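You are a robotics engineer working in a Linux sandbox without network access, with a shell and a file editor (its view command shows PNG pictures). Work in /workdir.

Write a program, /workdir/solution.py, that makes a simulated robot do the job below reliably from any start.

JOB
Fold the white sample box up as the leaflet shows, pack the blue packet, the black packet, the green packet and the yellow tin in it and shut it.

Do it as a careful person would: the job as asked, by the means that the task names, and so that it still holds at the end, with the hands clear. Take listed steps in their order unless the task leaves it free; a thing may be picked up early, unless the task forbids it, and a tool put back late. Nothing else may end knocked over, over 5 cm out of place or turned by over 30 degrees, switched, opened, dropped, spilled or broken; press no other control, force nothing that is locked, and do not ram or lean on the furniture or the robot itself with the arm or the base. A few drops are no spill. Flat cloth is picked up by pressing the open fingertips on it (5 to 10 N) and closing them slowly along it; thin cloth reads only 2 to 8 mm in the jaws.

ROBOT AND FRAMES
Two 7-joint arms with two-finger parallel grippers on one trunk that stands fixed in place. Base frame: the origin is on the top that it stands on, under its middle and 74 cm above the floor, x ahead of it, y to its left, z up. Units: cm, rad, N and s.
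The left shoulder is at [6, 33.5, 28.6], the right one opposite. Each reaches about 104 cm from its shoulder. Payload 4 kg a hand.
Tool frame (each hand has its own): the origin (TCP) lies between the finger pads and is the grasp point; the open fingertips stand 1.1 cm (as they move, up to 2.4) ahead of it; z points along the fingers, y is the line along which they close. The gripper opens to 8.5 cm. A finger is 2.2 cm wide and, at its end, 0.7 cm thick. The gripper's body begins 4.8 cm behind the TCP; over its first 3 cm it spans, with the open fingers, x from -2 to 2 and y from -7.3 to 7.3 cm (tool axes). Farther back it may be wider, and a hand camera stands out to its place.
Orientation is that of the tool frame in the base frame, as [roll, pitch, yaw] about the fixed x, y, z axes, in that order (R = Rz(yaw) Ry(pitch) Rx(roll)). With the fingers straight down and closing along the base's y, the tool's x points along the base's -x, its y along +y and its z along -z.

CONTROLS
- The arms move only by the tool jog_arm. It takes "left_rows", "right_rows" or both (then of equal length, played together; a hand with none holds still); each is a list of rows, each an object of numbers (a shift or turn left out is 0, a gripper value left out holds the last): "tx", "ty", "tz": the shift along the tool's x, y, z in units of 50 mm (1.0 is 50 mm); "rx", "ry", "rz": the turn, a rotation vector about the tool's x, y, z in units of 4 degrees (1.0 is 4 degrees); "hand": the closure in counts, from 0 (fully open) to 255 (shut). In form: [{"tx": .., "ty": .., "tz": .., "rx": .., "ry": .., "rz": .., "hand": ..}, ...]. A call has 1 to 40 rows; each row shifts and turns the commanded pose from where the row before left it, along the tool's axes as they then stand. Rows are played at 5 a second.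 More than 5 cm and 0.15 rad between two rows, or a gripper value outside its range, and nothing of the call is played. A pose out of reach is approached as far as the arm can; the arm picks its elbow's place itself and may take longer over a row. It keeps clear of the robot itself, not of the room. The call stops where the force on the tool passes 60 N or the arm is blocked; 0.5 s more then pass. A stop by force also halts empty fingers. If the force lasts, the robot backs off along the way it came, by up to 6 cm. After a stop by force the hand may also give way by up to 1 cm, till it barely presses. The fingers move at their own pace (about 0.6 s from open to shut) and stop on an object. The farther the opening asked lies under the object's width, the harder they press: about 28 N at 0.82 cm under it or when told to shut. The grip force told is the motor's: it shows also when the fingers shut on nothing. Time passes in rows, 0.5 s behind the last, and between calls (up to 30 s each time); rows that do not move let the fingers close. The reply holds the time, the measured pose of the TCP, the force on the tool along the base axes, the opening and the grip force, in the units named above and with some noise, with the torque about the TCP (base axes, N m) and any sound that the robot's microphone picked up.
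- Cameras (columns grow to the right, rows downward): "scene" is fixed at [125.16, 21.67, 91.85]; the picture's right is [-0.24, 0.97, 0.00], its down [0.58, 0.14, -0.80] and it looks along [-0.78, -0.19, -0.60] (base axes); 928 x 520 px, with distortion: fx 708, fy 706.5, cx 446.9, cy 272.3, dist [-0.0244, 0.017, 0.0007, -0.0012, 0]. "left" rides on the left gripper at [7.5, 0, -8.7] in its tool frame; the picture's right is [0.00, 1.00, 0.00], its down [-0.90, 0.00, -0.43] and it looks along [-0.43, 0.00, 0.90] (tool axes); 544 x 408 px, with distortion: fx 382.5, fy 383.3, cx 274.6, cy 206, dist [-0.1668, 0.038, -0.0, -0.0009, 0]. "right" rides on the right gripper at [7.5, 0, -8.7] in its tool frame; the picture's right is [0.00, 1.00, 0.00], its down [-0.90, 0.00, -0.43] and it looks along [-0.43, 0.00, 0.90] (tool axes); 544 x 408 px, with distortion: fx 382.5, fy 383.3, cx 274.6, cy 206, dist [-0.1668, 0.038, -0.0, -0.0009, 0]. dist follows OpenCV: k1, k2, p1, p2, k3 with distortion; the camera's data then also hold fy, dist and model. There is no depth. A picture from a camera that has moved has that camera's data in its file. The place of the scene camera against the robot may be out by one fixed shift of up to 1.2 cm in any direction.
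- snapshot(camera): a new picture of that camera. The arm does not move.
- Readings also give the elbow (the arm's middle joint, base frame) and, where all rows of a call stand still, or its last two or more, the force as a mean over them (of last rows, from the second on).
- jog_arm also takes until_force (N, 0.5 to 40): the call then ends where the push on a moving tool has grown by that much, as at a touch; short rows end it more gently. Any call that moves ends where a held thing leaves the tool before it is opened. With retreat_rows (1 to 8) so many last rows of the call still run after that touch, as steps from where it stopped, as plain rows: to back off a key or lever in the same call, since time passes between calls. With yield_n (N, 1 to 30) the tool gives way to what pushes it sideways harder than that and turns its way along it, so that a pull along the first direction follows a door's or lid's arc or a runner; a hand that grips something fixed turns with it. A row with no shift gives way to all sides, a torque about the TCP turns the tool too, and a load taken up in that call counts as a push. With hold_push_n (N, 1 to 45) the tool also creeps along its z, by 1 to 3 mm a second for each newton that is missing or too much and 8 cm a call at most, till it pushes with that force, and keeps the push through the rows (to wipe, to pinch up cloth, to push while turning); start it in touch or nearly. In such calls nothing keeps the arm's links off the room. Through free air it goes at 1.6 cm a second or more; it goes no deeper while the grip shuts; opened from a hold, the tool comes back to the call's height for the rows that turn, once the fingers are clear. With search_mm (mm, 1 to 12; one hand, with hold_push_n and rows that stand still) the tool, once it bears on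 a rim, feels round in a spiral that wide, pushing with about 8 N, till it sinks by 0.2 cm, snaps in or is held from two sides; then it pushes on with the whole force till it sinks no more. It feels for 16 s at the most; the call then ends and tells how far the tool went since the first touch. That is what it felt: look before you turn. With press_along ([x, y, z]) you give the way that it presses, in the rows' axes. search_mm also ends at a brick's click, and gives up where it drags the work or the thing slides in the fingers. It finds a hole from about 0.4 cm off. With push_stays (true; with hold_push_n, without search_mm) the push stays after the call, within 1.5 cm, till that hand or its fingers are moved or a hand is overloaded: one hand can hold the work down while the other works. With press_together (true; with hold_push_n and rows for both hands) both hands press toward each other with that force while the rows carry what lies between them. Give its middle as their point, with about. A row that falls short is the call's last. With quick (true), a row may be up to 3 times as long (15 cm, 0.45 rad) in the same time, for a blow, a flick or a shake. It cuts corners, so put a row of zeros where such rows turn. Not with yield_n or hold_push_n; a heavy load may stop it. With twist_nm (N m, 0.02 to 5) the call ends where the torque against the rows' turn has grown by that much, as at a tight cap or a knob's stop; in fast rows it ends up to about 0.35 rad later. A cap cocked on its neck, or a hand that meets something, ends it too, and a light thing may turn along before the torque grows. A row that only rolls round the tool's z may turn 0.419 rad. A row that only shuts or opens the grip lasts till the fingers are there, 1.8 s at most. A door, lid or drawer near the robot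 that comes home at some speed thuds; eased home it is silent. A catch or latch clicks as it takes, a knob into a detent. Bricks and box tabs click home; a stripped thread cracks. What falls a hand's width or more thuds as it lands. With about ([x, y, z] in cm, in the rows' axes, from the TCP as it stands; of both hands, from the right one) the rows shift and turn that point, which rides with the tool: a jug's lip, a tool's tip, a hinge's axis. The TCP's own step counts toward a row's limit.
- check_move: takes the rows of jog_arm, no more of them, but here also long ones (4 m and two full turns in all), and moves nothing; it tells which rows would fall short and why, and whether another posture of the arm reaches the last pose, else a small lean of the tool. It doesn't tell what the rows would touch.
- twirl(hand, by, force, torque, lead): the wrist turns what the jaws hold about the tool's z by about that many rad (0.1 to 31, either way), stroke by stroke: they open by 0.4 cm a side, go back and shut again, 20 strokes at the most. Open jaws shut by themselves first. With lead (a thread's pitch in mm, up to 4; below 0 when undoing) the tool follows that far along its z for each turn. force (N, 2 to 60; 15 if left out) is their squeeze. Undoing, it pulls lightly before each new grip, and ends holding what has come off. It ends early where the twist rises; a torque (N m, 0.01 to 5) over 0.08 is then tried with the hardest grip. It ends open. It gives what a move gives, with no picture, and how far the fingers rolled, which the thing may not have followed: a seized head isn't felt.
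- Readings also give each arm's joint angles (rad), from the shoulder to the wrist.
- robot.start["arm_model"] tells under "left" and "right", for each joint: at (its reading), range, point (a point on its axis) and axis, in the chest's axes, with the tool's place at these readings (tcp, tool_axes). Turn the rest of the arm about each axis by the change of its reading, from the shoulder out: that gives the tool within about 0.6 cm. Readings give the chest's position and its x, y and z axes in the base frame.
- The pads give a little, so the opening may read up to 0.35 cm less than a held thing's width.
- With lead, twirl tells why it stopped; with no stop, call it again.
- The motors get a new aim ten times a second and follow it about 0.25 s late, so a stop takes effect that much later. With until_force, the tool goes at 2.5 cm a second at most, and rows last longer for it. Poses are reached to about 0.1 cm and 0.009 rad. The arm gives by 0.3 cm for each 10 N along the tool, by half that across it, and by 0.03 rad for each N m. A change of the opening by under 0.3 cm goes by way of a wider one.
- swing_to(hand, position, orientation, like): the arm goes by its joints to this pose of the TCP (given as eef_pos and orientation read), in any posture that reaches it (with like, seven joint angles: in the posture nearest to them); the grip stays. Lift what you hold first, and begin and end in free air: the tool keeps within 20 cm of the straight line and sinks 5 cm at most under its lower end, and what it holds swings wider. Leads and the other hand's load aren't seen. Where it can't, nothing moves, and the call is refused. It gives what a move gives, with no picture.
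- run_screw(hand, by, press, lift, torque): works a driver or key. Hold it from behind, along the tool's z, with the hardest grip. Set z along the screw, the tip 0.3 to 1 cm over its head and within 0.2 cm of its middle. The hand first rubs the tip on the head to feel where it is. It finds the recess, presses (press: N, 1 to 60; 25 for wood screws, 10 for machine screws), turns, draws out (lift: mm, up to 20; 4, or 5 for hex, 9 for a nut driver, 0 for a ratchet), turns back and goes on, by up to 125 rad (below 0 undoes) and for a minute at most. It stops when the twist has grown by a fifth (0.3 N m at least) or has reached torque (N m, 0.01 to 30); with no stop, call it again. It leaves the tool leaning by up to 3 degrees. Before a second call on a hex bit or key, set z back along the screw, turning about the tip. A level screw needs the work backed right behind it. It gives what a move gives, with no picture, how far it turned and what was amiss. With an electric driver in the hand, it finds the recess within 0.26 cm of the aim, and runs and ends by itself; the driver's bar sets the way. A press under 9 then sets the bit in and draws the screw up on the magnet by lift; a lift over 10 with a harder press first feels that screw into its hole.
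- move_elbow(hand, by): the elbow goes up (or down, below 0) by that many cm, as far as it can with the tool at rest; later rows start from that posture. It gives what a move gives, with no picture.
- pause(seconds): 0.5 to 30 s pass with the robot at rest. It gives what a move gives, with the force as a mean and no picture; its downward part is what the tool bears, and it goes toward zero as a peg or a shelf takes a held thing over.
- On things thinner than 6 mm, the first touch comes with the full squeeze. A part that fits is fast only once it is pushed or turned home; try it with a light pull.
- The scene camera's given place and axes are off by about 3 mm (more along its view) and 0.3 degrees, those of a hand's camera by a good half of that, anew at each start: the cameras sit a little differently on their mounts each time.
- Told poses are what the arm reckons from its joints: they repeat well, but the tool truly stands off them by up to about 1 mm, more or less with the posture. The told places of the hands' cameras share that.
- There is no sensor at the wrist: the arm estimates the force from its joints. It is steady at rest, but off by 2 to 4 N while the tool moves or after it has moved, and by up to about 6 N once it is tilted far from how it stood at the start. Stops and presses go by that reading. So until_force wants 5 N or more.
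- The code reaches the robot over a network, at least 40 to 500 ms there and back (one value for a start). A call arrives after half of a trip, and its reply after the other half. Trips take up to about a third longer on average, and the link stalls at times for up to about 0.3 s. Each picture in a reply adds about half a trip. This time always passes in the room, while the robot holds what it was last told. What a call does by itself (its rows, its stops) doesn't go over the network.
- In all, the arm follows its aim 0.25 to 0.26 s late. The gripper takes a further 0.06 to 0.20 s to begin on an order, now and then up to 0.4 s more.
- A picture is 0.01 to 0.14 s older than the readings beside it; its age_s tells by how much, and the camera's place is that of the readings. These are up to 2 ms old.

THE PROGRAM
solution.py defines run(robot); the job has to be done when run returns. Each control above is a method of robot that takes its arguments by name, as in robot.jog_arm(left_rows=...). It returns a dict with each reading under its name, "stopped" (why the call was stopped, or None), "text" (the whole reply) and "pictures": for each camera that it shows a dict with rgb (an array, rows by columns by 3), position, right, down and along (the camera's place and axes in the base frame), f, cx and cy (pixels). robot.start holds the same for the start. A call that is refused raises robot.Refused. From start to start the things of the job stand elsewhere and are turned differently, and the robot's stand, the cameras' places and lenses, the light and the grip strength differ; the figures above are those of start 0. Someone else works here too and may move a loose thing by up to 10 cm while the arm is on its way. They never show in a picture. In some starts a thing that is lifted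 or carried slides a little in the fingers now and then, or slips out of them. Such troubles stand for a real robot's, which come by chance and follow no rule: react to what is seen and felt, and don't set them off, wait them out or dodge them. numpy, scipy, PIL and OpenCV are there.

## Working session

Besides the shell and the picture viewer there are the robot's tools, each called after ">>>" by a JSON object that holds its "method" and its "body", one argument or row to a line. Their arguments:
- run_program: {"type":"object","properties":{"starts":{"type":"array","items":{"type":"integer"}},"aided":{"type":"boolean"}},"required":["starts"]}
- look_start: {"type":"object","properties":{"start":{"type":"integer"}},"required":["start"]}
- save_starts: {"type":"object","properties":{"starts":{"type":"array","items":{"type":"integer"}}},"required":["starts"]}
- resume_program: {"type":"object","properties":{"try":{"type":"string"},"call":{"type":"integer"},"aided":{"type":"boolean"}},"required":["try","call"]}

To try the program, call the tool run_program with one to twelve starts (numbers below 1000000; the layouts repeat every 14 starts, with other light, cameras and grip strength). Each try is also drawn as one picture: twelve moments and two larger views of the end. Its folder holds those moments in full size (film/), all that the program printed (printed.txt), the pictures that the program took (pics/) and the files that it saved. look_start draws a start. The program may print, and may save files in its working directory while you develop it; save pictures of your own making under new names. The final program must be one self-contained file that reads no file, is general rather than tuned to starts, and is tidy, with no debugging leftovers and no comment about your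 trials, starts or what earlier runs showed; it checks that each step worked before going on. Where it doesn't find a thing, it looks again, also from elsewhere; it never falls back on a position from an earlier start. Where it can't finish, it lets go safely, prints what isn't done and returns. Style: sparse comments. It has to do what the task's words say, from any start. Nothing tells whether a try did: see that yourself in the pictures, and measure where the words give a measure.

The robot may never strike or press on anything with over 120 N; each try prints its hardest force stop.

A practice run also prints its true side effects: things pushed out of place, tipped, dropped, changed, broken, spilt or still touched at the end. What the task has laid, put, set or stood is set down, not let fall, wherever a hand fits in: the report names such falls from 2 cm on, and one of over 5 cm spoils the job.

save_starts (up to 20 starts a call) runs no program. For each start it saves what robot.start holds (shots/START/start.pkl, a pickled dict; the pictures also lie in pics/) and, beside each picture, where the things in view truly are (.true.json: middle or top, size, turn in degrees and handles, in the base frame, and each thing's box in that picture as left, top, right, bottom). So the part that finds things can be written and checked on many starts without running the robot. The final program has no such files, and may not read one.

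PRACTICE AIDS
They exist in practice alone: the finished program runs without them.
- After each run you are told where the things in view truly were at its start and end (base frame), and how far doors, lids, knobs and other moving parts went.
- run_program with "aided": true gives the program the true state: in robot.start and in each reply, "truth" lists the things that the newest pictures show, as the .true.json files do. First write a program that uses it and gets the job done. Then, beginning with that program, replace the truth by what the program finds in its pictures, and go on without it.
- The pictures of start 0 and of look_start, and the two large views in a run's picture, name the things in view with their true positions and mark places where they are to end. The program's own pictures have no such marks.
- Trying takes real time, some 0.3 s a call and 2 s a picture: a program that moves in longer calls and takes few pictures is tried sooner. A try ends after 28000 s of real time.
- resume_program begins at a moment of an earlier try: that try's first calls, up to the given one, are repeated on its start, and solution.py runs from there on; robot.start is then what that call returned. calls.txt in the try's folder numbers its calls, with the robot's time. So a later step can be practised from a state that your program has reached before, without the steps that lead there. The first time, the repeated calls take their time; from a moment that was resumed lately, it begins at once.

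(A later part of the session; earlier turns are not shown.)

```bash
cd /workdir/src; cat g_job.py
```

```text
# ---------------------------------------------------------------- the job

SURVEY = ((30, 22, -150), (42, 14, -90), (27, 15, -10), (56, 36, 0), (36, 46, 80), (46, 10, 30))
MOST_SETBACKS = 5
HOLDING = 28
RESTS = ((40, 40), (32, 22), (30, 56), (55, 45), (14, 63))
Load = namedtuple('Load', 'name grasp gap source level')


class Act:
    """Plays a step's stretches at the box's place."""

    def __init__(self, rig, choice, place, angles):
        self.rig, self.worker, self.other, self.angles = rig, choice.hand, choice.helper, angles
        self.place, self.held_at = place, place

    def work(self, poses, step=1.):
        self.rig.go(self.worker, placed(self.place, poses), step)

    def help(self, poses, step=1.):
        self.rig.go(OTHER[self.worker], placed(self.held_at, poses), step)

    def hold(self):
        self.rig.press(OTHER[self.worker], placed(self.held_at, self.other['press'])[1], HOLDING)

    def settle_on(self, pose, out):
        """Corrects the box's place by where the pressing fingers really meet its edge."""
        for _ in range(4):
            miss = (to_local(self.place, self.rig.pose(self.worker)[0]) - pose[0]) @ out
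            if abs(miss) < .08:
                break
            self.place = self.place + to_base((0, 0, self.place[2]), miss * out)
            need(displaced(self.place, self.held_at) < 1.6, 'the blank gives way')
            self.work([pose], .4)

    def bears(self, pose, direction):
        """Share of the intended push that meets resistance."""
        direction = to_base((0, 0, self.place[2]), direction)
        intended = self.rig.give(self.worker) @ placed(self.place, [pose])[0][3]
        return self.rig.lag(self.worker) @ direction / (intended @ direction)


class Job:
    def __init__(self, robot):
        self.rig, self.groups = Rig(robot), all_steps()
        self.place, self.angles, self.things, self.packed = None, {}, {}, {}
        self.whites, self.glare, self.views, self.surveyed = {}, Counter(), [], False
        self.planner = self.rechecked = self.last = self.load = None

    @property
    def box(self):
        return self.place, self.angles

    @property
    def height(self):
        return max(box_points(self.angles)[:, 2].max() + 4, 9)

    # ---- looking

    def shoot(self, camera):
        view = View(camera, self.rig.picture(camera), {h: self.rig.body(h) for h in HANDS}, self.rig.room)
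        if camera in self.whites:
            view.balance(*self.whites[camera])
        return view

    def tour(self, height):
        views = []
        for k in range(len(SURVEY)):
            goals = {}
            for hand, (x, y, azimuth) in zip(HANDS, (SURVEY[k], SURVEY[k - 2])):
                camera_side = np.r_[polar(azimuth * SIDE[hand]), 0]
                goals[hand] = np.array([x, y * SIDE[hand], height]), facing(-Z, camera_side), OPEN
            self.rig.travel(goals, height)
            views += [self.shoot(camera) for camera in HANDS + ('scene',) * (k in (1, 4))]
        return views

    def survey(self):
        views = []
        for height in (40, 36, 44):
            views += self.tour(height)
            for camera in HANDS + ('scene',):
                own = [v for v in views if v.camera == camera]
                self.whites[camera] = guess_white(own)
                self.glare[camera] = np.mean([v.burnt.all(-1).mean() for v in own])
            for view in views:
                view.balance(*self.whites[view.camera])
            self.place = find_box(views, {})
            roomy = Room(views, self.place, {}).roomy
            found = {name: find_thing(views, name, self.box, roomy) for name in THINGS}
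            self.things = {name: place for name, (place, quality) in found.items() if quality > .3}
            seen = box_match(views, *self.box)[0] > .75
            if seen and len(self.things) == len(THINGS):
                break
        need(seen, 'the flat box was not found')
        need(len(self.things) == len(THINGS), 'not found: ' + ', '.join(set(THINGS) - set(self.things)))
        self.rig.room = Room(views, self.place, self.things)
        self.planner = Planner(self.rig.room)
        self.look_at_box((0, 6), count=2)
        self.map_room(views + self.views)
        self.surveyed = True

    def map_room(self, views):
        """Looks straight down past the nearest tall things, to learn how much of the space before them is free."""
        wanted = (norm(GROUND[..., :2] - self.place[:2]) < 36) & (from_columns(GROUND) > 5) & (GROUND[..., 0] > 2)
        for left in range(3, -1, -1):
            room = self.rig.room = self.planner.room = Room(views, self.place, self.things)
            tall = GROUND[wanted & room.solid[..., 11]]
            if not left or not len(tall):
                break
            spot = tall[(norm(tall[:, :2] - self.place[:2]) - tall[:, 0] / 2).argmin()]
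            wanted &= norm(GROUND - spot) > 12
            try:
                views.append(self.look(spot, spot + 10 * np.array([X, Y, -X, -Y]), height=52, tilts=(21, 14)))
            except Trouble as trouble:
                print('Setback:', trouble)

    def bring(self, goals, poses=(), sight=None, height=0):
        """Moves hands to their goals; an idle one waits clear of the coming poses and of a line of sight."""
        if len(goals) == 1:
            (hand, goal), = goals.items()
            idle = OTHER[hand]
            busy = np.array([balls(hand, *pose[:2], OPEN)[0] for pose in (goal, *poses)])

            def clearance(pose):
                own = balls(idle, *pose[:2], OPEN)[0]
                seen = 99 if sight is None else (norm(own[:, None] - sight) - RADII[:, None]).min() - 3
                return min(apart(own, busy).min(), seen, 8) - norm(pose[0] - now[0]) / 100
            now = self.rig.pose(idle)
            rests = [(np.array([x, y * SIDE[idle], 38.]), facing(-Z, np.array([x - 6, (y - 33.5) * SIDE[idle], 0])))
                     for x, y in RESTS]
            rest = max(rests + [now] * int(now[0][2] > 28), key=clearance)
            goals = goals if rest is now else {**goals, idle: rest}
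        self.rig.travel(goals, max(height, self.height))

    def look(self, focus, around, earlier=(), height=40, tilts=(18, 4, -10), toward=None):
        """A picture from above, from another side than the earlier ones."""
        def liking(hand, pose):
            p, R = self.rig.pose(hand)
            alike = max((view.axes[0] @ pose[1][:, 1] for view in earlier), default=0)
            effort = norm(pose[0] - p) / 40 + abs(posture(hand, *pose[:2])[6] - self.rig.joints(hand)[6]) / 2
            return (toward(pose[1][:, 0]) if toward else 0) - effort - 2.5 * max(alike, -.3) - 30 * self.glare[hand]
        hand, pose = self.planner.viewpoint(focus, height, tilts, liking)
        self.bring({hand: pose}, sight=np.concatenate([around + (pose[0] - around) * u for u in (.1, .35, .6, .85)]))
        return self.shoot(hand)

    def look_at_box(self, focus=(0, 0), loose=(), shapes=(), count=1, **manner):
        """Measures the box's place and the hinges named in loose, and tells its shape from the other ones given."""
        def fit(place):
            fits = [fit_box(views, place, angles) for angles in (self.angles, *shapes)]
            best = max(fits, key=lambda fit: fit[2] + 4 * (fit is fits[0]))
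            place, angles, _ = fit_box(views, *best[:2], loose, .4) if loose else best
            return box_match(views, place, angles)[0], place, angles

        views = []
        for _ in range(count + 2):
            views.append(self.look(to_base(self.place, (*focus, 0)), to_base(self.place, box_points(self.angles, 8)),
                                   views, toward=lambda side: abs(side[:2] @ polar(self.place[2])), **manner))
            if len(views) < count:
                continue
            best = fit(self.place)
            if best[0] < .85:
                near = norm(GROUND[..., :2] - self.place[:2]) < 16
                moved = fit(find_box(views, best[2], near, self.place[2] + np.arange(-60, 61, 5)))
                best = moved if moved[0] > best[0] + .05 else best
            if best[0] >= .85:
                break
        need(best[0] > .75, 'the box does not look as it should')
        self.place, self.angles, self.views = *best[1:], views
        for name, at in self.things.items():
            if in_view(views, name, at) and fit_thing(views, name, at, self.box)[1] < .3:
                self.find(name)

    def find(self, name):
        """Looks for a thing near its last place, then all over the table."""
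        last, views = self.things[name] * [1, 1, 0], []
        ring = last + 10 * np.array([X, Y, -X, -Y])
        for attempt in range(4):
            views += [self.look(last, ring, views)] if attempt < 2 else self.tour(40)
            place, quality = find_thing(views, name, self.box, self.rig.room.roomy & (
                norm(GROUND - last) < (22 if attempt < 2 else 200)))
            if quality > (.5, .3, .45, .45)[attempt]:
                self.things[name] = place
                return
        raise Trouble(f'the {name} is not to be found')

    def box_stayed(self, hand):
        """A hovering hand's picture can only raise a doubt, which a look from above then settles."""
        near, before = [self.shoot(hand)], self.place
        share = box_match(near, *self.box)[0]
        other = fit_box(near, *self.box, step=1.5)[0]
        if share > .6 and (displaced(before, other) < 1.4 or box_match(near, other, self.angles)[0] < share + .08):
            return True
        if self.rechecked is not None and displaced(before, self.rechecked) < .7:
            return True
        self.look_at_box((0, 6))
        self.rechecked = before
        return False

    # ---- moving things

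    def others(self, name):
        packed = {other: np.r_[to_base(self.place, at * [1, 1, 0])[:2], at[2] + self.place[2]]
                  for other, at in self.packed.items()}
        return {other: at for other, at in {**self.things, **packed}.items() if other != name}

    def obstacles(self, name):
        box = to_base(self.place, box_points(self.angles, 1))
        walls = [box[box[:, 2] * u > .9] * [1, 1, u] for u in (1, .8, .6, .4, .2)]
        tops = [edge_points(np.array_split(solid(other, at), 2)[1], .7)
                for other, at in self.others(name).items()]
        return cKDTree(np.concatenate(walls + tops))

    def carry(self, name, hand, grasp, target, level=0.):
        """Picks a thing up and sets it down at target. False if it was not where it had been seen."""
        rig, source = self.rig, self.things[name]

        def at(place, z, gap=None):
            return placed(place, [(grasp.p + z * Z, grasp.R, gap)])[0]
        self.bring({hand: at(source, 7, grasp.opening)}, [at(source, 0), at((source + target) / 2, 7), at(target, 0)])
        seen, quality = fit_thing([self.shoot(hand)], name, source, self.box)
        seen[2] = source[2] + wrap(2 * (seen[2] - source[2])) / 2
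        if quality < .3 or norm(seen[:2] - source[:2]) > 1.5 or abs(seen[2] - source[2]) > 15:
            self.find(name)
            return False
        self.planner.doubts[name, hand, grasp.R.tobytes()] += 1
        on_card = CARD * on_grid([to_base(self.place, mid) for mid, _ in panels(self.angles).values()])
        lying = from_grid(on_card, seen[None])[0]
        rig.go(hand, [at(seen, 7)], 2)
        rig.lower(hand, at(seen, lying))
        held = rig.grip(hand, grasp.width - 1)
        need(held > grasp.width - .7, f'the {name} is not between the fingers')
        rig.carrying, self.things[name] = hand, seen
        self.load = Load(name, grasp, held, seen, lying)
        self.set_down(target, level)
        self.planner.doubts[name, hand, grasp.R.tobytes()] -= 1
        return True

    def still_held(self):
        hand = self.rig.carrying
        if self.rig.gap(hand) > self.load.gap - .4 and self.rig.reading[hand + '_gripper_force'] > 8:
            return True
        self.things[self.load.name] = np.r_[self.rig.pose(hand)[0][:2], self.load.source[2]]
        self.rig.carrying = None
        return False

    def set_down(self, place, level):
        rig, hand, (name, grasp, *_) = self.rig, self.rig.carrying, self.load
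        pose = placed(place, [(grasp.p + level * Z, grasp.R, None)])[0]
        rig.travel({hand: raised(pose, 7)}, 10)
        need(self.still_held(), f'the {name} slipped out')
        for _ in range(2):
            if rig.pose(hand)[0][2] > pose[0][2] + .8:
                rig.play({hand: [pose]}, .5, until_force=8)
        need(self.still_held(), f'the {name} slipped out')
        need(rig.pose(hand)[0][2] < pose[0][2] + 1.2, f'the {name} does not go down')
        rig.grip(hand, max(grasp.width, self.load.gap) + .8)
        rig.carrying, self.things[name] = None, place
        rig.rise(hand, self.height + 1)

    def spots(self, name, zones):
        """Free places for a thing on the table, and their merits. zones: points to keep off, most urgent first."""
        room, radius = self.rig.room, norm(footprint(name)).max()
        points = GROUND[::2, ::2].reshape(-1, 3)
        points = points[(from_grid(room.inland, points) > 3.5) & (room.free(points) > radius + 2)
                        & (from_columns(points) > radius + 3)]
        spare = np.min([from_thing(*other, points) - radius for other in self.others(name).items()], 0).clip(max=5)
        away = np.array([cKDTree(zone[:, :2]).query(points[:, :2])[0] - radius for zone in zones])
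        line = np.linspace(self.things[name] * [1, 1, 0], points, 12)[2:-2] + 14 * Z
        barred = np.minimum(room.free(line), from_columns(line)).min(0) < 4
        merits = (4 * np.cumprod(away > 1.5, 0).mean(0) + 3 * (away.min(0) > 1.5) + np.clip(away.min(0), 0, 9) / 4
                  + spare / 3 + np.minimum(from_grid(room.inland, points), 7) / 3
                  + np.minimum(room.free(points), 10) / 4 - np.maximum(12 - points[:, 0], 0) / 3
                  - norm(points[:, :2] - self.things[name][:2]) / 40 - 2 * barred)
        good = (spare > 1) & (away[:2].min(0) > 1.2)
        yaws = np.arange(0, 360, 30)
        return (points[good, None] + yaws[:, None] * Z).reshape(-1, 3), merits[good].repeat(len(yaws))

    def park(self, name, zones):
        zones = [to_base(self.place, box_points(self.angles, 2))] + zones
        move = self.planner.transfer(name, self.things[name], *self.spots(name, zones), self.obstacles(name), 9)
        need(move, f'the {name} cannot be put aside')
        self.carry(name, *move)

    def slots(self, name):
        """Places for a thing in the box, and their merits."""
        local = np.array([(*SLOTS[name], yaw) for yaw in (90, 270)] + list(itertools.product(
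            np.arange(-6, 6.1, .5), np.arange(-5, 5.1, .5), range(0, 360, 90))))
        outline = edge_points(np.array_split(solid(name, np.zeros(3)), 2)[0], 1)
        inside = (abs(spread(outline, local)[..., :2] - (0, .55)) < (7.8, 6.45)).all((1, 2))
        places = np.c_[to_base(self.place, local * [1, 1, 0])[:, :2], local[:, 2] + self.place[2]]
        spare = np.min([from_thing(*other, spread(outline, places)).min(1) for other in self.others(name).items()], 0)
        merits = (4 * np.minimum(spare, .5) - 1.5 * norm(local[:, :2] - SLOTS[name])
                  - 3 * (local[:, 2] % 180 == 0) * ('tin' not in name))
        return places[inside & (spare > .1)], merits[inside & (spare > .1)]

    def pack(self, name):
        slots, merits = self.slots(name)
        obstacles = self.obstacles(name)
        need(len(slots), f'there is no room for the {name}')
        move = self.planner.transfer(name, self.things[name], slots, merits, obstacles, 2.6)
        if not move:
            return self.hand_over(name, slots[np.argsort(-merits)[:8]], obstacles)
        if not self.carry(name, *move, CARD):
            return False
        self.look_at_box()
        place = self.things[name] = fit_thing(self.views, name, self.things[name], self.box, .2, [0])[0]
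        corners = to_local(self.place, solid(name, place))[:, :2]
        need((abs(corners) < (8.8, 8)).all(), f'the {name} is not in the box')
        if (abs(corners - (0, 1)) > (8, 7.2)).any():  # the lid's flap or a wing would land on it
            return False
        self.packed[name] = np.r_[to_local(self.place, place * [1, 1, 0])[:2], self.things.pop(name)[2] - self.place[2]]
        return True

    def hand_over(self, name, slots, obstacles):
        """Sets a thing down where a hand that reaches into the box can take it."""
        box = to_base(self.place, box_points(self.angles, 2))
        spots, merits = self.spots(name, [box])
        onward = np.full(len(spots), -np.inf)
        for grasp, hand in itertools.product([g for g in grasps(name) if g.drawback < .6], HANDS):
            if self.planner.can_hold(hand, grasp, grasp.width + .8, slots, obstacles).max() > 0:
                onward = np.maximum(onward, self.planner.can_hold(hand, grasp, grasp.opening, spots, obstacles))
        move = self.planner.transfer(name, self.things[name], spots, merits + 2 * onward, obstacles, 9)
        need(move, f'no hand can bring the {name} to the box')
        self.carry(name, *move)

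    def in_the_way(self, points, places):
        hits = touching(self.things, points, places)
        return [name for name, hit in zip(self.things, hits.any(0)) if hit]

    def relocate(self):
        """Slides the box some way toward a better place, or first puts aside what lies in its path."""
        path, held, options = self.planner.relocation(self.groups, *self.box, self.things)
        points = box_points(self.angles, 2)
        blocked = touching(self.things, points, path).any(1)
        free = np.argmax(blocked[1:]) if blocked[1:].any() else len(path) - 1
        runs = np.minimum(np.cumprod(held, 0).sum(0) - 1, min(free, 10) if is_flat(self.angles) else free)
        if free < min(3, len(path) - 1):
            name = self.in_the_way(points, path[free + 1][None])[0]
            return self.park(name, list(spread(points, path[free + 1:])))
        best = np.argmax([run - 2 * way.drawback - 9 * (run < 1) - self.planner.doubts[hand, way.foot]
                          for run, (way, hand) in zip(runs, options)])
        (way, hand), path = options[best], path[:runs[best] + 1]
        self.slide(hand, way, path)

    def slide(self, hand, way, path):
        rig = self.rig
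        self.bring({hand: placed(self.place, [way.hover])[0]}, [placed(at, way['take'])[0] for at in path[::2]])
        if not self.box_stayed(hand):
            return
        rig.go(hand, placed(self.place, [way.hover]), 2)
        rig.lower(hand, placed(self.place, way['take'])[0])
        rig.go(hand, placed(self.place, way['hold'] * 3), .5)
        path = np.r_[[self.place], ndimage.uniform_filter1d(path, 3, 0)[1:-1], path[-1:]]
        try:
            rig.go(hand, [placed(at, way['hold'])[0] for at in path], 1, .06)
        finally:
            p, R = rig.pose(hand)
            self.place = min(path, key=lambda at: norm(to_base(at, way['hold'][0][0]) - p)
                             + 10 * norm(turn_between(to_base(at, p, way['hold'][0][1])[1], R)))
        rig.go(hand, placed(self.place, way['take'] * 3 + [way.hover]), 2)
        self.look_at_box((0, 6))

    # ---- folding

    def fold(self, choice):
        step, ways = choice.step, {OTHER[choice.hand]: choice.helper, choice.hand: choice.work}
        ways = {hand: way for hand, way in ways.items() if way}
        zone = np.concatenate([step.sweep(self.angles)] + [way.low() for way in ways.values()])
        for name in self.in_the_way(zone, self.place[None]):
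            return self.park(name, [to_base(self.place, zone)])
        self.bring({hand: placed(self.place, [way.hover])[0] for hand, way in ways.items()},
                   placed(self.place, choice.work.keys))
        if not self.box_stayed(choice.hand):
            return False
        self.planner.doubts[choice] += 1
        self.last = step
        for hand, way in ways.items():
            self.rig.go(hand, placed(self.place, [way.hover]), 2)
            self.rig.lower(hand, placed(self.place, way.poses[:1])[0])
        step.perform(Act(self.rig, choice, *self.box), choice.work)
        self.rig.disentangle(self.height, list(reversed(ways)))
        before, self.angles = self.angles, {**self.angles, **step.goal}
        self.look_at_box(step.focus, [step.name], [{**before, **shape} for shape in [{}] + step.halfway],
                         step.looks, **step.manner)
        need(step.reached(self.angles), f'the fold stands at only {self.angles[step.name]} degrees')
        return True

    def let_go(self):
        """A load goes back to where it lay."""
        rig = self.rig
        rig.wait(.5)
        if rig.carrying and self.still_held():
            self.set_down(self.load.source, self.load.level)
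        for hand in HANDS:
            rig.aim[hand] = rig.pose(hand)
            if rig.pose(hand)[0][2] < 25:
                rig.play({hand: [(*rig.aim[hand], min(rig.gap(hand) + 1.2, OPEN))] * 3})
        rig.disentangle(self.height + 3)

    def advance(self):
        steps = self.groups[0]
        choice = self.planner.choose(steps, *self.box)
        if not choice:
            return self.relocate()
        if self.pack(choice.step.name) if isinstance(choice.step, Pack) else self.fold(choice):
            self.tick_off(choice.step)
            return True

    def tick_off(self, step):
        self.angles = {**self.angles, **step.goal}
        self.groups[0].remove(step)
        self.groups = [group for group in self.groups if group]

    def take_stock(self):
        """After a setback: how far has the last fold come?"""
        step = self.last
        if not step or step not in self.groups[0]:
            return self.look_at_box((0, 4), count=2)
        flat = {name: 0 for name in step.goal}
        self.look_at_box(step.focus, [step.name], [{**self.angles, **shape} for shape in (flat, step.goal, *step.halfway)], 2,
                         **step.manner)
        if step.shows and step.reached(self.angles):
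            self.tick_off(step)
            return True
        self.last = self.groups[0][self.groups[0].index(step)] = step.remedy(self.angles)

    def withdraw(self):
        self.let_go()
        self.rig.travel({hand: ready(hand) for hand in HANDS}, self.height)

    def run(self):
        setbacks, idle, upset = 0, 0, False
        while self.groups:
            need(idle < 20, 'the work makes no headway')
            try:
                if upset:
                    self.withdraw()
                if not self.surveyed:
                    self.survey()
                done = upset and self.take_stock() or self.advance()
                setbacks, idle, upset = (0, 0, False) if done else (setbacks, idle + 1, False)
            except Trouble as trouble:
                print('Setback:', trouble)
                setbacks, upset = setbacks + 1, True
                need(setbacks < MOST_SETBACKS, trouble)


def run(robot):
    job = Job(robot)
    try:
        job.run()
        print('The box is folded, packed and shut.')
    except Trouble as trouble:
        print(f'Stopped, as {trouble}. Not done:', ', '.join(str(step.name) for group in job.groups for step in group))
    try:
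        job.withdraw()
    except Trouble as trouble:
        print('The hands could not draw back all the way:', trouble)
```

```bash
cd /workdir/src; cat c_model.py d_vision.py
```

```text
# ---------------------------------------------------------------- the box and the things

# The box's frame: origin in the middle of its floor, x across, -y to the front wall, +y to the lid.
CARD = .3
SIGNS = (-1, 1)


def strip(y0, y1, half):
    return [(-half, y0), (half, y0), (half, y1), (-half, y1)]


def mirrored(outline, sx, sy=1):
    return [(sx * x, sy * y) for x, y in outline]


# name: parent, direction away from the hinge, the hinge's distance along it, outline on the flat blank
PANELS = {
    'floor': (None, Y, 0, strip(-7.66, 7.66, 8.65)),
    'front': ('floor', -Y, 7.66, strip(-7.66, -12.78, 8.79)),
    'top': ('front', -Y, 12.78, strip(-12.78, -13.43, 8.4)),
    'inner': ('top', -Y, 13.43, strip(-13.43, -18.45, 8.15)),
    'back': ('floor', Y, 7.66, strip(7.66, 12.77, 8.7)),
    'lid': ('back', Y, 12.77, strip(12.77, 27.04, 8.19)),
    'flap': ('lid', Y, 27.04, [(-7.7, 27.04), (7.7, 27.04), (6.5, 31.25), (-6.5, 31.25)]),
    **{('side', s): ('floor', s * X, 8.65, mirrored([(8.65, -7.35), (13.74, -7.35), (13.74, 7.35), (8.65, 7.35)], s))
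       for s in SIGNS},
    **{('ear', s, t): (('side', s), t * Y, 7.33,
                       mirrored([(8.95, 7.33), (13.55, 7.33), (13.55, 11.3), (12.55, 13.26), (8.95, 13.26)], s, t))
       for s in SIGNS for t in SIGNS},
    **{('wing', s): ('lid', s * X, 8.19, mirrored([(8.19, 13.4), (9.2, 13.6), (10.4, 14.8), (11.5, 16.3), (12.4, 18),
                                                    (12.4, 24.6), (8.19, 26.3)], s)) for s in SIGNS},
}
# name: length, width, height
THINGS = {'blue packet': (7, 3.6, 1.9), 'black packet': (6.6, 3, 1.7), 'green packet': (5.2, 4, 1.9),
          'yellow tin': (4.8, 4.8, 1.8)}
SLOTS = {'blue packet': (-3.2, -2.1), 'black packet': (3.4, 3.45), 'green packet': (3.1, -3), 'yellow tin': (-2.5, 4.35)}


def panels(angles):
    """Each panel's mid-plane outline and inner normal in the box's frame."""
    frames, out = {None: (np.eye(3), np.zeros(3))}, {}
    for name, (parent, away, distance, outline) in PANELS.items():
        R, t = frames[parent]
        hinge, Q = away * distance + CARD / 2 * Z, spin(np.cross(away, Z), np.radians(angles.get(name, 0)))
        R, t = frames[name] = R @ Q, t + R @ (hinge - Q @ hinge)
        out[name] = np.c_[outline, np.full(len(outline), CARD / 2)] @ R.T + t, R[:, 2]
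    return out


def edge_points(outline, spacing):
    return np.concatenate([np.linspace(a, b, int(norm(b - a) / spacing) + 1, endpoint=False)
                           for a, b in zip(outline, np.roll(outline, -1, 0))])


def box_points(angles, spacing=2.5):
    """Points on the edges of all panels and within the large ones."""
    shape = panels(angles)
    outlines = [mid for mid, _ in shape.values()]
    outlines += [(shape[k][0] + shape[k][0].mean(0)) / 2 for k in ('floor', 'lid')]
    points = np.concatenate([edge_points(outline, spacing) for outline in outlines])
    return points[np.unique(np.round(points / spacing * 2), axis=0, return_index=True)[1]]


def box_middle(angles):
    return np.mean([mid.mean(0) for mid, _ in panels(angles).values()], 0) * [1, 1, 0] + 2 * Y


def from_thing(name, place, points):
    """Distance across the table from a thing's outline."""
    p, half = abs(to_local(place, points)[..., :2]), np.array(THINGS[name][:2]) / 2
    if 'tin' in name:
        return norm(p) - half[0]
    return norm(np.maximum(p - half, 0)) + np.minimum((p - half).max(-1), 0)


def footprint(name):
    a, b = np.array(THINGS[name][:2]) / 2
    if 'tin' in name:
        return np.array([a * polar(t) for t in range(0, 360, 20)])
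    return np.array([(-a, -b), (a, -b), (a, b), (-a, b)])


def solid(name, place):
    outline = footprint(name)
    return to_base(place, np.concatenate([np.c_[outline, np.full(len(outline), z)] for z in (0, THINGS[name][2])]))


# ---------------------------------------------------------------- seeing

GRID_ORIGIN, GRID_SHAPE = np.array([-30., -90.]), (130, 180)
WOOD = np.array([.11, -.11])  # log(red/green), log(blue/green) of light wood against white
GROUND = np.dstack([*(np.indices(GRID_SHAPE) + GRID_ORIGIN[:, None, None]), np.zeros(GRID_SHAPE)])


def ramp(value, start, end):
    return np.clip((value - start) / (end - start), 0, 1)


def fill(mask, outline, label=1):
    cv2.fillConvexPoly(mask, np.round(np.clip(outline, -2e4, 2e4) * 16).astype(np.int32), label, cv2.LINE_8, 4)


def grow(mask, by):
    return cv2.distanceTransform((mask == 0).astype(np.uint8), cv2.DIST_L2, 5) <= by


def on_grid(outlines):
    mask = np.zeros(GRID_SHAPE, np.uint8)
    for outline in outlines:
        fill(mask, cv2.convexHull((outline[:, :2] - GRID_ORIGIN)[:, ::-1].astype(np.float32))[:, 0])
    return mask > 0


def from_grid(grid, points):
    return ndimage.map_coordinates(grid, np.moveaxis(points[..., :2] - GRID_ORIGIN, -1, 0), order=1, mode='nearest')


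class View:
    """An undistorted picture with the robot masked out and its colours measured against white."""

    def __init__(self, camera, picture, bodies, room=None):
        self.camera, self.eye = camera, np.array(picture['position'], float)
        self.axes = np.array([picture[k] for k in ('right', 'down', 'along')], float)
        rgb = cv2.GaussianBlur(np.asarray(picture['rgb'], np.float32), (0, 0), .8)
        self.shape = rgb.shape[:2]
        self.centre, self.f = np.array([picture['cx'], picture['cy']]), picture['f'] * .94
        lens = [np.array([[fx, 0, self.centre[0]], [0, fy, self.centre[1]], [0, 0, 1]])
                for fx, fy in ((picture['f'], picture.get('fy', picture['f'])), (self.f, self.f))]
        rgb = cv2.undistort(rgb, lens[0], np.array(picture.get('dist', [0] * 5), float), None, lens[1])
        self.bright, self.median, self.burnt = rgb.max(-1), np.median(rgb, -1), rgb > 250
        self.chroma = np.log((rgb[..., ::2] + 6) / (rgb[..., 1:2] + 6))
        dip = cv2.morphologyEx(self.bright, cv2.MORPH_BLACKHAT, np.ones((9, 9), np.uint8))
        self.valid = ndimage.binary_erosion(self.bright > 0, iterations=2) & ~self.robot_mask(bodies)
        self.open = self.valid & ~room.hides(self) if room else self.valid
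        self.lines = cv2.GaussianBlur(dip / (dip + self.bright + 20) * self.open, (0, 0), 1)

    def robot_mask(self, bodies):
        mask = np.zeros(self.shape, np.uint8)
        for hand, centres in bodies.items():
            count = 6 if hand == self.camera else len(RADII)
            for centre, radius in zip(centres[:count], RADII):
                depth = (centre - self.eye) @ self.axes[2]
                if depth > radius + 1:
                    cv2.circle(mask, tuple(int(c) for c in self.project(centre)),
                               int(self.f * (radius + (.35 if hand == self.camera else 1.5)) / depth), 1, -1)
        return mask > 0

    def against(self, white):
        """Colours less white. Burnt-out pixels are taken for card or wood, by their other channels or their neighbours."""
        relative, burnt = self.chroma - white, self.burnt.sum(-1)
        relative = np.where(self.burnt[..., ::2], np.maximum(relative, np.minimum(-relative[..., ::-1], .15)), relative)
        relative -= self.burnt[..., 1:2] * np.clip(relative.mean(-1, keepdims=True), 0, .1)
        pale = norm(relative) < .25
        doubtful, known = (burnt == 2) & pale, (burnt < 2) & (self.median > 232) & pale
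        if doubtful.any() and known.any():
            smooth = cv2.blur(relative * known[..., None], (9, 9)) / (cv2.blur(known * 1., (9, 9))[..., None] + 1e-6)
            nearest = ndimage.distance_transform_edt(~known, return_distances=False, return_indices=True)
            relative[doubtful] = smooth[tuple(nearest[:, doubtful])]
        return relative * (burnt < 3)[..., None]

    def balance(self, white, level):
        """warm is 0 on card and 1 on the table top; tint is the colour across that direction."""
        self.level = level
        relative = np.float32(self.against(white) / (WOOD @ WOOD))
        self.warm, self.tint = relative @ WOOD, relative @ [-WOOD[1], WOOD[0]]
        self.lit, self.tone = ramp(self.bright / level, .2, .35), np.log(self.bright / level + .12, dtype=np.float32)
        off_white = np.hypot(np.maximum(self.warm, -.5 * self.warm), .7 * self.tint)
        self.card = ((1 - 2 * ramp(off_white, .3, .7)) * self.lit * self.open).astype(np.float32)
        self.shaded_card = np.maximum(self.card, -.25 * ramp(self.bright / level, .6, .8) * (self.card < 0), dtype=np.float32)
        woody = (self.warm > .66) & (self.warm < 2.2) & (abs(self.tint) < .6) & (self.lit > .5) & self.valid
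        count, labels = cv2.connectedComponents(cv2.morphologyEx(np.uint8(woody), cv2.MORPH_OPEN, np.ones((4, 4))))
        self.table = (np.bincount(labels.ravel(), self.warm.ravel() - .77, count) > 0)[labels] & (labels > 0)

    def project(self, points):
        d = (points - self.eye) @ self.axes.T
        return self.centre + self.f * d[..., :2] / np.maximum(d[..., 2:], .5)

    def sample(self, image, points):
        uv = self.project(points).astype(np.float32)
        return cv2.remap(image.astype(np.float32), uv[..., 0], uv[..., 1], cv2.INTER_LINEAR)

    def box_mask(self, place, shape):
        """1 on the box, 2 on outer faces that stand up: the table's light tints those."""
        mask, eye = np.zeros(self.shape, np.uint8), to_local(place, self.eye)
        faces = [(mid, normal, np.sign((eye - mid[0]) @ normal)) for mid, normal in shape.values()]
        for label in (1, 2):
            for mid, normal, side in faces:
                if label == 1 + (side < 0 and normal[2] > -.5):
                    fill(mask, self.project(to_base(place, mid + normal * CARD / 2 * side)), label)
        return mask

    def thing_mask(self, name, place):
        mask = np.zeros(self.shape, np.uint8)
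        fill(mask, cv2.convexHull(self.project(solid(name, place)).astype(np.float32))[:, 0])
        return mask

    def contrast(self, name, place):
        """How much of the outline of a packet's top shows as an edge, 0 to 1."""
        half, u = np.array(THINGS[name][:2]) / 2, np.linspace(-.85, .85, 9)
        rims = [np.array([(*corner, THINGS[name][2]) for s in SIGNS for t in u for corner in ((s * a, t * b), (t * a, s * b))])
                for a, b in (half - .2, half + .2)]
        inside, outside = self.sample(self.tone, to_base(place, rims))
        return ramp(abs(outside - inside), .03, .25).mean()

    def colour(self, name):
        """How well each pixel has the colour of a thing, 0 to 1."""
        warm, tint = self.warm, self.tint
        if 'blue' in name:
            likeness = ramp(-warm, .6, 1.3) * ramp(warm / np.minimum(tint, -.01), .9, 1.5)
        elif 'green' in name:
            likeness = ramp(-tint, .6, 1.2) * ramp(-warm / np.maximum(-tint, .01), -.35, -.15) * ramp(warm - tint, 0, .3)
        elif 'yellow' in name:
            likeness = ramp(warm, 1.7, 2.3) * ramp(tint / np.maximum(warm, .01), -1.15, -.9) * ramp(-tint, .3, .6)
        else:
            sharp = abs(cv2.Laplacian(cv2.GaussianBlur(self.tone, (0, 0), 1), cv2.CV_32F)) > .05  # shadows are soft
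            dark = ramp(self.bright / self.level, .62, .42) * ramp(np.hypot(warm, tint), .9, .6) * self.valid
            return dark * (.3 + .7 * grow(sharp, .7 * self.f / self.eye[2]))
        return likeness * ramp(self.bright / self.level, .12, .22) * self.valid


def guess_white(views):
    """A camera's white and its brightness, from the pair of colours that white things and wood make."""
    usable = [v.valid & (v.bright > 90) & (v.bright < 250) for v in views]
    chroma = np.concatenate([v.chroma[mask][::5] for v, mask in zip(views, usable)])
    bright = np.concatenate([v.bright[mask][::5] for v, mask in zip(views, usable)])
    counts = ndimage.gaussian_filter(np.histogram2d(*chroma.T, 80, [(-.4, .4)] * 2, weights=bright ** 3)[0], 1.5)
    wood = np.roll(counts, np.round(-100 * WOOD).astype(int), (0, 1))
    white = np.array(np.unravel_index((np.sqrt(counts) * wood).argmax(), counts.shape)) / 100 - .395
    return white, np.percentile(bright[norm(chroma - white) < .06], 80)


def climb(score, start, steps, rounds):
    """Pattern search with halving steps."""
    at, steps = np.array(start, float), np.array(steps, float)
    best = score(at)
    for _ in range(rounds):
        for _ in range(8):
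            before = best
            for move in np.r_[np.diag(steps), -np.diag(steps)]:
                value = score(at + move) if move.any() else best
                if value > best:
                    at, best = at + move, value
            if best == before:
                break
        steps /= 2
    return at, best


def overlap(image, mask):
    return cv2.mean(image, mask)[0] * cv2.countNonZero(mask)


def search(evidence, outlines, yaws, rim):
    """Per grid cell, the best match of a shape against its rim, and the yaw of that match."""
    half = int(max(norm(o[:, :2]).max() for o in outlines) + rim) + 2
    scores = []
    for yaw in yaws:
        mask = np.zeros((8 * half + 4, 8 * half + 4), np.uint8)
        for outline in outlines:
            fill(mask, to_base((half + .375, half + .375, yaw), outline)[:, 1::-1] * 4)
        ring = grow(mask > 0, 4 * rim) & (mask == 0)
        kernel = cv2.resize((mask / mask.sum() - ring / ring.sum()), (2 * half + 1,) * 2, interpolation=cv2.INTER_AREA)
        scores.append(cv2.filter2D(evidence.astype(float), -1, 16 * kernel, borderType=cv2.BORDER_CONSTANT))
    return np.max(scores, 0), np.array(yaws)[np.argmax(scores, 0)]


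def peaks(scores, yaws, count, spacing):
    scores = scores.copy()
    for _ in range(count):
        cell = np.unravel_index(scores.argmax(), GRID_SHAPE)
        yield np.r_[GROUND[cell][:2], yaws[cell]]
        scores[norm(GROUND - GROUND[cell]) < spacing] = -9


def mosaic(views, image, height):
    seen = sum(v.sample(v.valid, GROUND + height * Z) for v in views)
    return sum(v.sample(image(v), GROUND + height * Z) for v in views) / (seen + .3)


def weight(view, place):
    """Makes pixel counts comparable between views; the hands' cameras are the better calibrated."""
    return (norm(view.eye - place * [1, 1, 0]) / view.f) ** 2 * (.15 if view.camera == 'scene' else 1)


def fit_box(views, place, angles, loose=(), step=1.):
    """Fits the box's silhouette and cut edges: its place, the angles of the hinges named in loose, and a score."""
    weights = [weight(v, place) for v in views]
    angles, expected, middle = dict(angles), angles, box_middle(angles)

    def covered(at, shape):
        masks = [v.box_mask(at, shape) for v in views]
        return sum(w * (overlap(v.card, mask & 1) + overlap(v.shaded_card, mask & 2))
                   for v, w, mask in zip(views, weights, masks))

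    def slide(at, first, rounds):
        shape = panels(angles)

        def placed(move):
            yaw = at[2] + move[2]
            return np.r_[(to_base(at, middle + [*move[:2], 0]) - to_base((0, 0, yaw), middle))[:2], yaw]
        return placed(climb(lambda move: covered(placed(move), shape), (0, 0, 0), first * np.array([1, 1, 3]), rounds)[0])

    def rate(name, angle):
        shape = panels({**angles, name: angle})
        edge = edge_points(shape[name][0], .25)
        edge = to_base(place, edge[edge[:, 2] > max(edge[:, 2].max() - 1.2, 1.5)])
        lines = sum(v.sample(v.lines, edge[None]).sum() for v in views if v.camera != 'scene' and len(edge))
        return covered(place, shape) + .5 * lines - .01 * abs(angle - expected.get(name, 0))

    for _ in range(4):
        place, before = slide(place, step, int(np.log2(step / .05)) + 1), dict(angles)
        for name in loose:
            coarse = max(range(0, 106, 3), key=lambda a: rate(name, a))
            angles[name] = max(range(coarse - 2, coarse + 3), key=lambda a: rate(name, a))
        if all(abs(angles[name] - before.get(name, 0)) < 6 for name in loose):
            break
    place = slide(place, .2, 3) if loose else place
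    return place, angles, covered(place, panels(angles))


def box_match(views, place, angles):
    """Share of the outline that the pictures confirm, and the area of card that they show."""
    shape, good, total, area = panels(angles), 0, 1e-6, 0
    for v in views:
        labels, w = v.box_mask(place, shape), weight(v, place)
        mask, px = labels > 0, v.f / norm(v.eye - place * [1, 1, 0])
        inside, outside = grow(~mask, 1.5 * px) & ~grow(~mask, .3 * px), grow(mask, 1.5 * px) & ~grow(mask, .3 * px)
        votes = np.r_[v.card[inside & (labels == 1)], -v.card[outside]]
        good, total, area = good + w * votes[votes > 0].sum(), total + w * abs(votes).sum(), area + w * (v.card[mask] > 0).sum()
    return good / total, area


def find_box(views, angles, where=True, yaws=range(0, 360, 5)):
    outlines = [mid for mid, _ in panels(angles).values()]
    scores, yaws = search(mosaic(views, lambda v: v.card, CARD), outlines, yaws, 3)
    fits = [fit_box(views, place, angles)[0] for place in peaks(np.where(where, scores, -9), yaws, 3, 5)]
    return max(fits, key=lambda place: box_match(views, place, angles)[0])


def displaced(a, b):
    return max(norm(a[:2] - b[:2]), abs(wrap(a[2] - b[2])) / 5)


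def in_view(views, name, place):
    return [v for v in views if v.sample(v.valid, solid(name, place)[None]).mean() > .85]


def thing_evidence(view, name, box):
    """Positive on the thing's colour and on glare, negative on table, box and other colours."""
    colour = view.colour(name)
    grey = ramp(np.hypot(np.maximum(view.warm, -.5 * view.warm), view.tint), .6, .35) * view.valid
    glare = grey * ~grow(view.box_mask(box[0], panels(box[1])) > 0, 2)
    plain = view.valid * ramp(view.bright / view.level, .12, .25)
    return np.maximum(colour, .4 * glare) - plain * (1 - np.maximum(colour, glare)), colour


def fit_thing(views, name, place, box, step=.8, turns=(0, 45, 90, 135)):
    """Returns the fitted place and how well shape and colour agree, 0 to 1."""
    place = np.array(place, float)
    views = in_view(views, name, place)
    if not views:
        return place, 0
    maps = [thing_evidence(v, name, box) for v in views]
    images, weights = [m[0].astype(np.float32) for m in maps], [weight(v, place) for v in views]

    def score(at):
        return sum(w * overlap(image, v.thing_mask(name, at)) + (12 * v.contrast(name, at) if 'black' in name else 0)
                   for v, image, w in zip(views, images, weights))
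    turns, scale = ((0,), np.array([1, 1, 0])) if 'tin' in name else (turns, np.array([1, 1, 15]))
    place = max((climb(score, place + [0, 0, t], step * scale, 2) for t in turns), key=lambda fit: fit[1])[0]
    place = climb(score, place, .2 * scale, 3)[0]
    marks = []
    for v, (image, colour) in zip(views, maps):
        mask, px = v.thing_mask(name, place) > 0, v.f / norm(v.eye - place * [1, 1, 0])
        ring = grow(mask, 1.2 * px) & ~grow(mask, .4 * px)
        inside, around = (cv2.mean(np.dstack([image > 0, image > .2, colour]), m.astype(np.uint8)) for m in (mask, ring))
        marks.append((inside[0] - around[1], inside[2]))
    shape, colour = np.average(marks, 0, weights)
    return place, shape * ramp(colour, 0, .25)


def find_thing(views, name, box, where):
    """The best match for a thing among the grid cells in where."""
    def image(v):
        evidence, colour = thing_evidence(v, name, box)
        return np.maximum(evidence, 0) * .5 + colour
    scores, yaws = search(mosaic(views, image, 1.2), [solid(name, np.zeros(3))[:len(footprint(name))]],
                          range(0, 180, 30), 2)
    remote = norm(GROUND[..., :2] - box[0][:2]) / 400
    fits = [fit_thing(views, name, place, box) for place in peaks(scores - remote - 9 * ~where, yaws, 4, 5)]
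    fits = [(place, quality * (from_grid(grow(where, 1) * 1., place[None])[0] > .5)) for place, quality in fits]
    return max(fits, key=lambda fit: fit[1] - norm(fit[0][:2] - box[0][:2]) / 300)


class Room:
    """What stands around the work. Space is free where a camera saw table or floor through it."""
    LEVELS = np.arange(0, 29, 2.)

    def __init__(self, views, blank, things):
        shape = panels({})
        loose = on_grid([solid(*thing) for thing in things.items()])
        cleared = grow(on_grid([to_base(blank, mid) for mid, _ in shape.values()]), 1.5) | grow(loose, 2.5)
        vivid = np.concatenate([np.arctan2(v.tint, v.warm)[v.valid & (np.hypot(v.warm, v.tint) > 2.5)] for v in views])
        hue = np.median(vivid)
        floors = [v.valid & (np.hypot(v.warm, v.tint) > 2) & (abs(np.arctan2(v.tint, v.warm) - hue) < .25) for v in views]
        bare = []
        for v, floor in zip(views, floors):
            card = v.box_mask(blank, shape) > 0
            rim = grow(card, 9) & ~grow(card, 4) & v.valid
            if ((v.warm < .5) & ~floor & rim).sum() > .06 * rim.sum():
                card[:] = False
            seen = v.table | floor | card & (v.card > 0)
            bare.append(ndimage.binary_erosion(ndimage.binary_closing(seen, iterations=3), iterations=2))
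        columns = from_columns(GROUND) < 1.5
        table = sum(v.sample(v.table, GROUND) > .5 for v in views)
        floor = sum(v.sample(floor, GROUND) > .5 for v, floor in zip(views, floors))
        wood = ndimage.binary_opening((table > 2 * floor) & ~cleared, iterations=2)
        labels = ndimage.label(ndimage.binary_closing(wood | cleared, iterations=2) & (wood | (floor == 0)))[0]
        top = wood & (labels == np.bincount(labels[cleared & (labels > 0)]).argmax())
        self.top = ndimage.binary_fill_holes(on_grid([GROUND[top | loose]]) & (floor <= table))
        self.inland = ndimage.distance_transform_edt(self.top) - ndimage.distance_transform_edt(~self.top)
        layers = []
        for z in self.LEVELS:
            hidden = sum(v.sample(image, GROUND + z * Z) > .5 for v, image in zip(views, bare)) == 0
            if z == 0:
                hidden = ndimage.binary_opening(hidden & ~cleared & ~columns & (self.inland > -3), np.ones((2, 2)))
            else:
                hidden &= grow(layers[-1], 1.5) & ~columns & ~(cleared & (z < 9))
            layers.append(hidden)
        self.solid = np.dstack(layers)
        self.roomy = (ndimage.uniform_filter(layers[0] * 1., 13) < .45) & (self.inland > -1) & ~columns
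        self.distance = ndimage.distance_transform_edt(~self.solid, sampling=(1, 1, 2))

    def free(self, points):
        """Distance to the nearest fixed thing other than the table top and the robot."""
        index = np.concatenate([points[..., :2] - GRID_ORIGIN, points[..., 2:] / 2], -1)
        distance = ndimage.map_coordinates(self.distance, np.moveaxis(index, -1, 0), order=1, mode='nearest')
        return np.hypot(distance, np.maximum(points[..., 2] - self.LEVELS[-1], 0))

    def clearance(self, centres):
        own = from_columns(centres[..., :-1, :]) - RADII[:-1]
        return np.minimum.reduce([(self.free(centres) - RADII).min(-1), own.min(-1), apart(centres, centres, HAND, UPPER_ARM)])

    def hides(self, view):
        """Pixels that show a fixed thing or the robot's stand."""
        v, u = np.mgrid[3.5:view.shape[0]:8, 3.5:view.shape[1]:8]
        rays = np.dstack([(u - view.centre[0]) / view.f, (v - view.centre[1]) / view.f, 1 + 0 * u]) @ view.axes
        heights = np.arange(.5, min(view.eye[2], 60), 1.5)[:, None, None, None]
        points = view.eye + rays * (heights - view.eye[2]) / np.minimum(rays[..., 2:], -.05)
        hit = (np.minimum(self.free(points), from_columns(points)) < .8).any(0)
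        return cv2.resize(hit.astype(np.uint8), view.shape[::-1], interpolation=cv2.INTER_NEAREST) > 0
```

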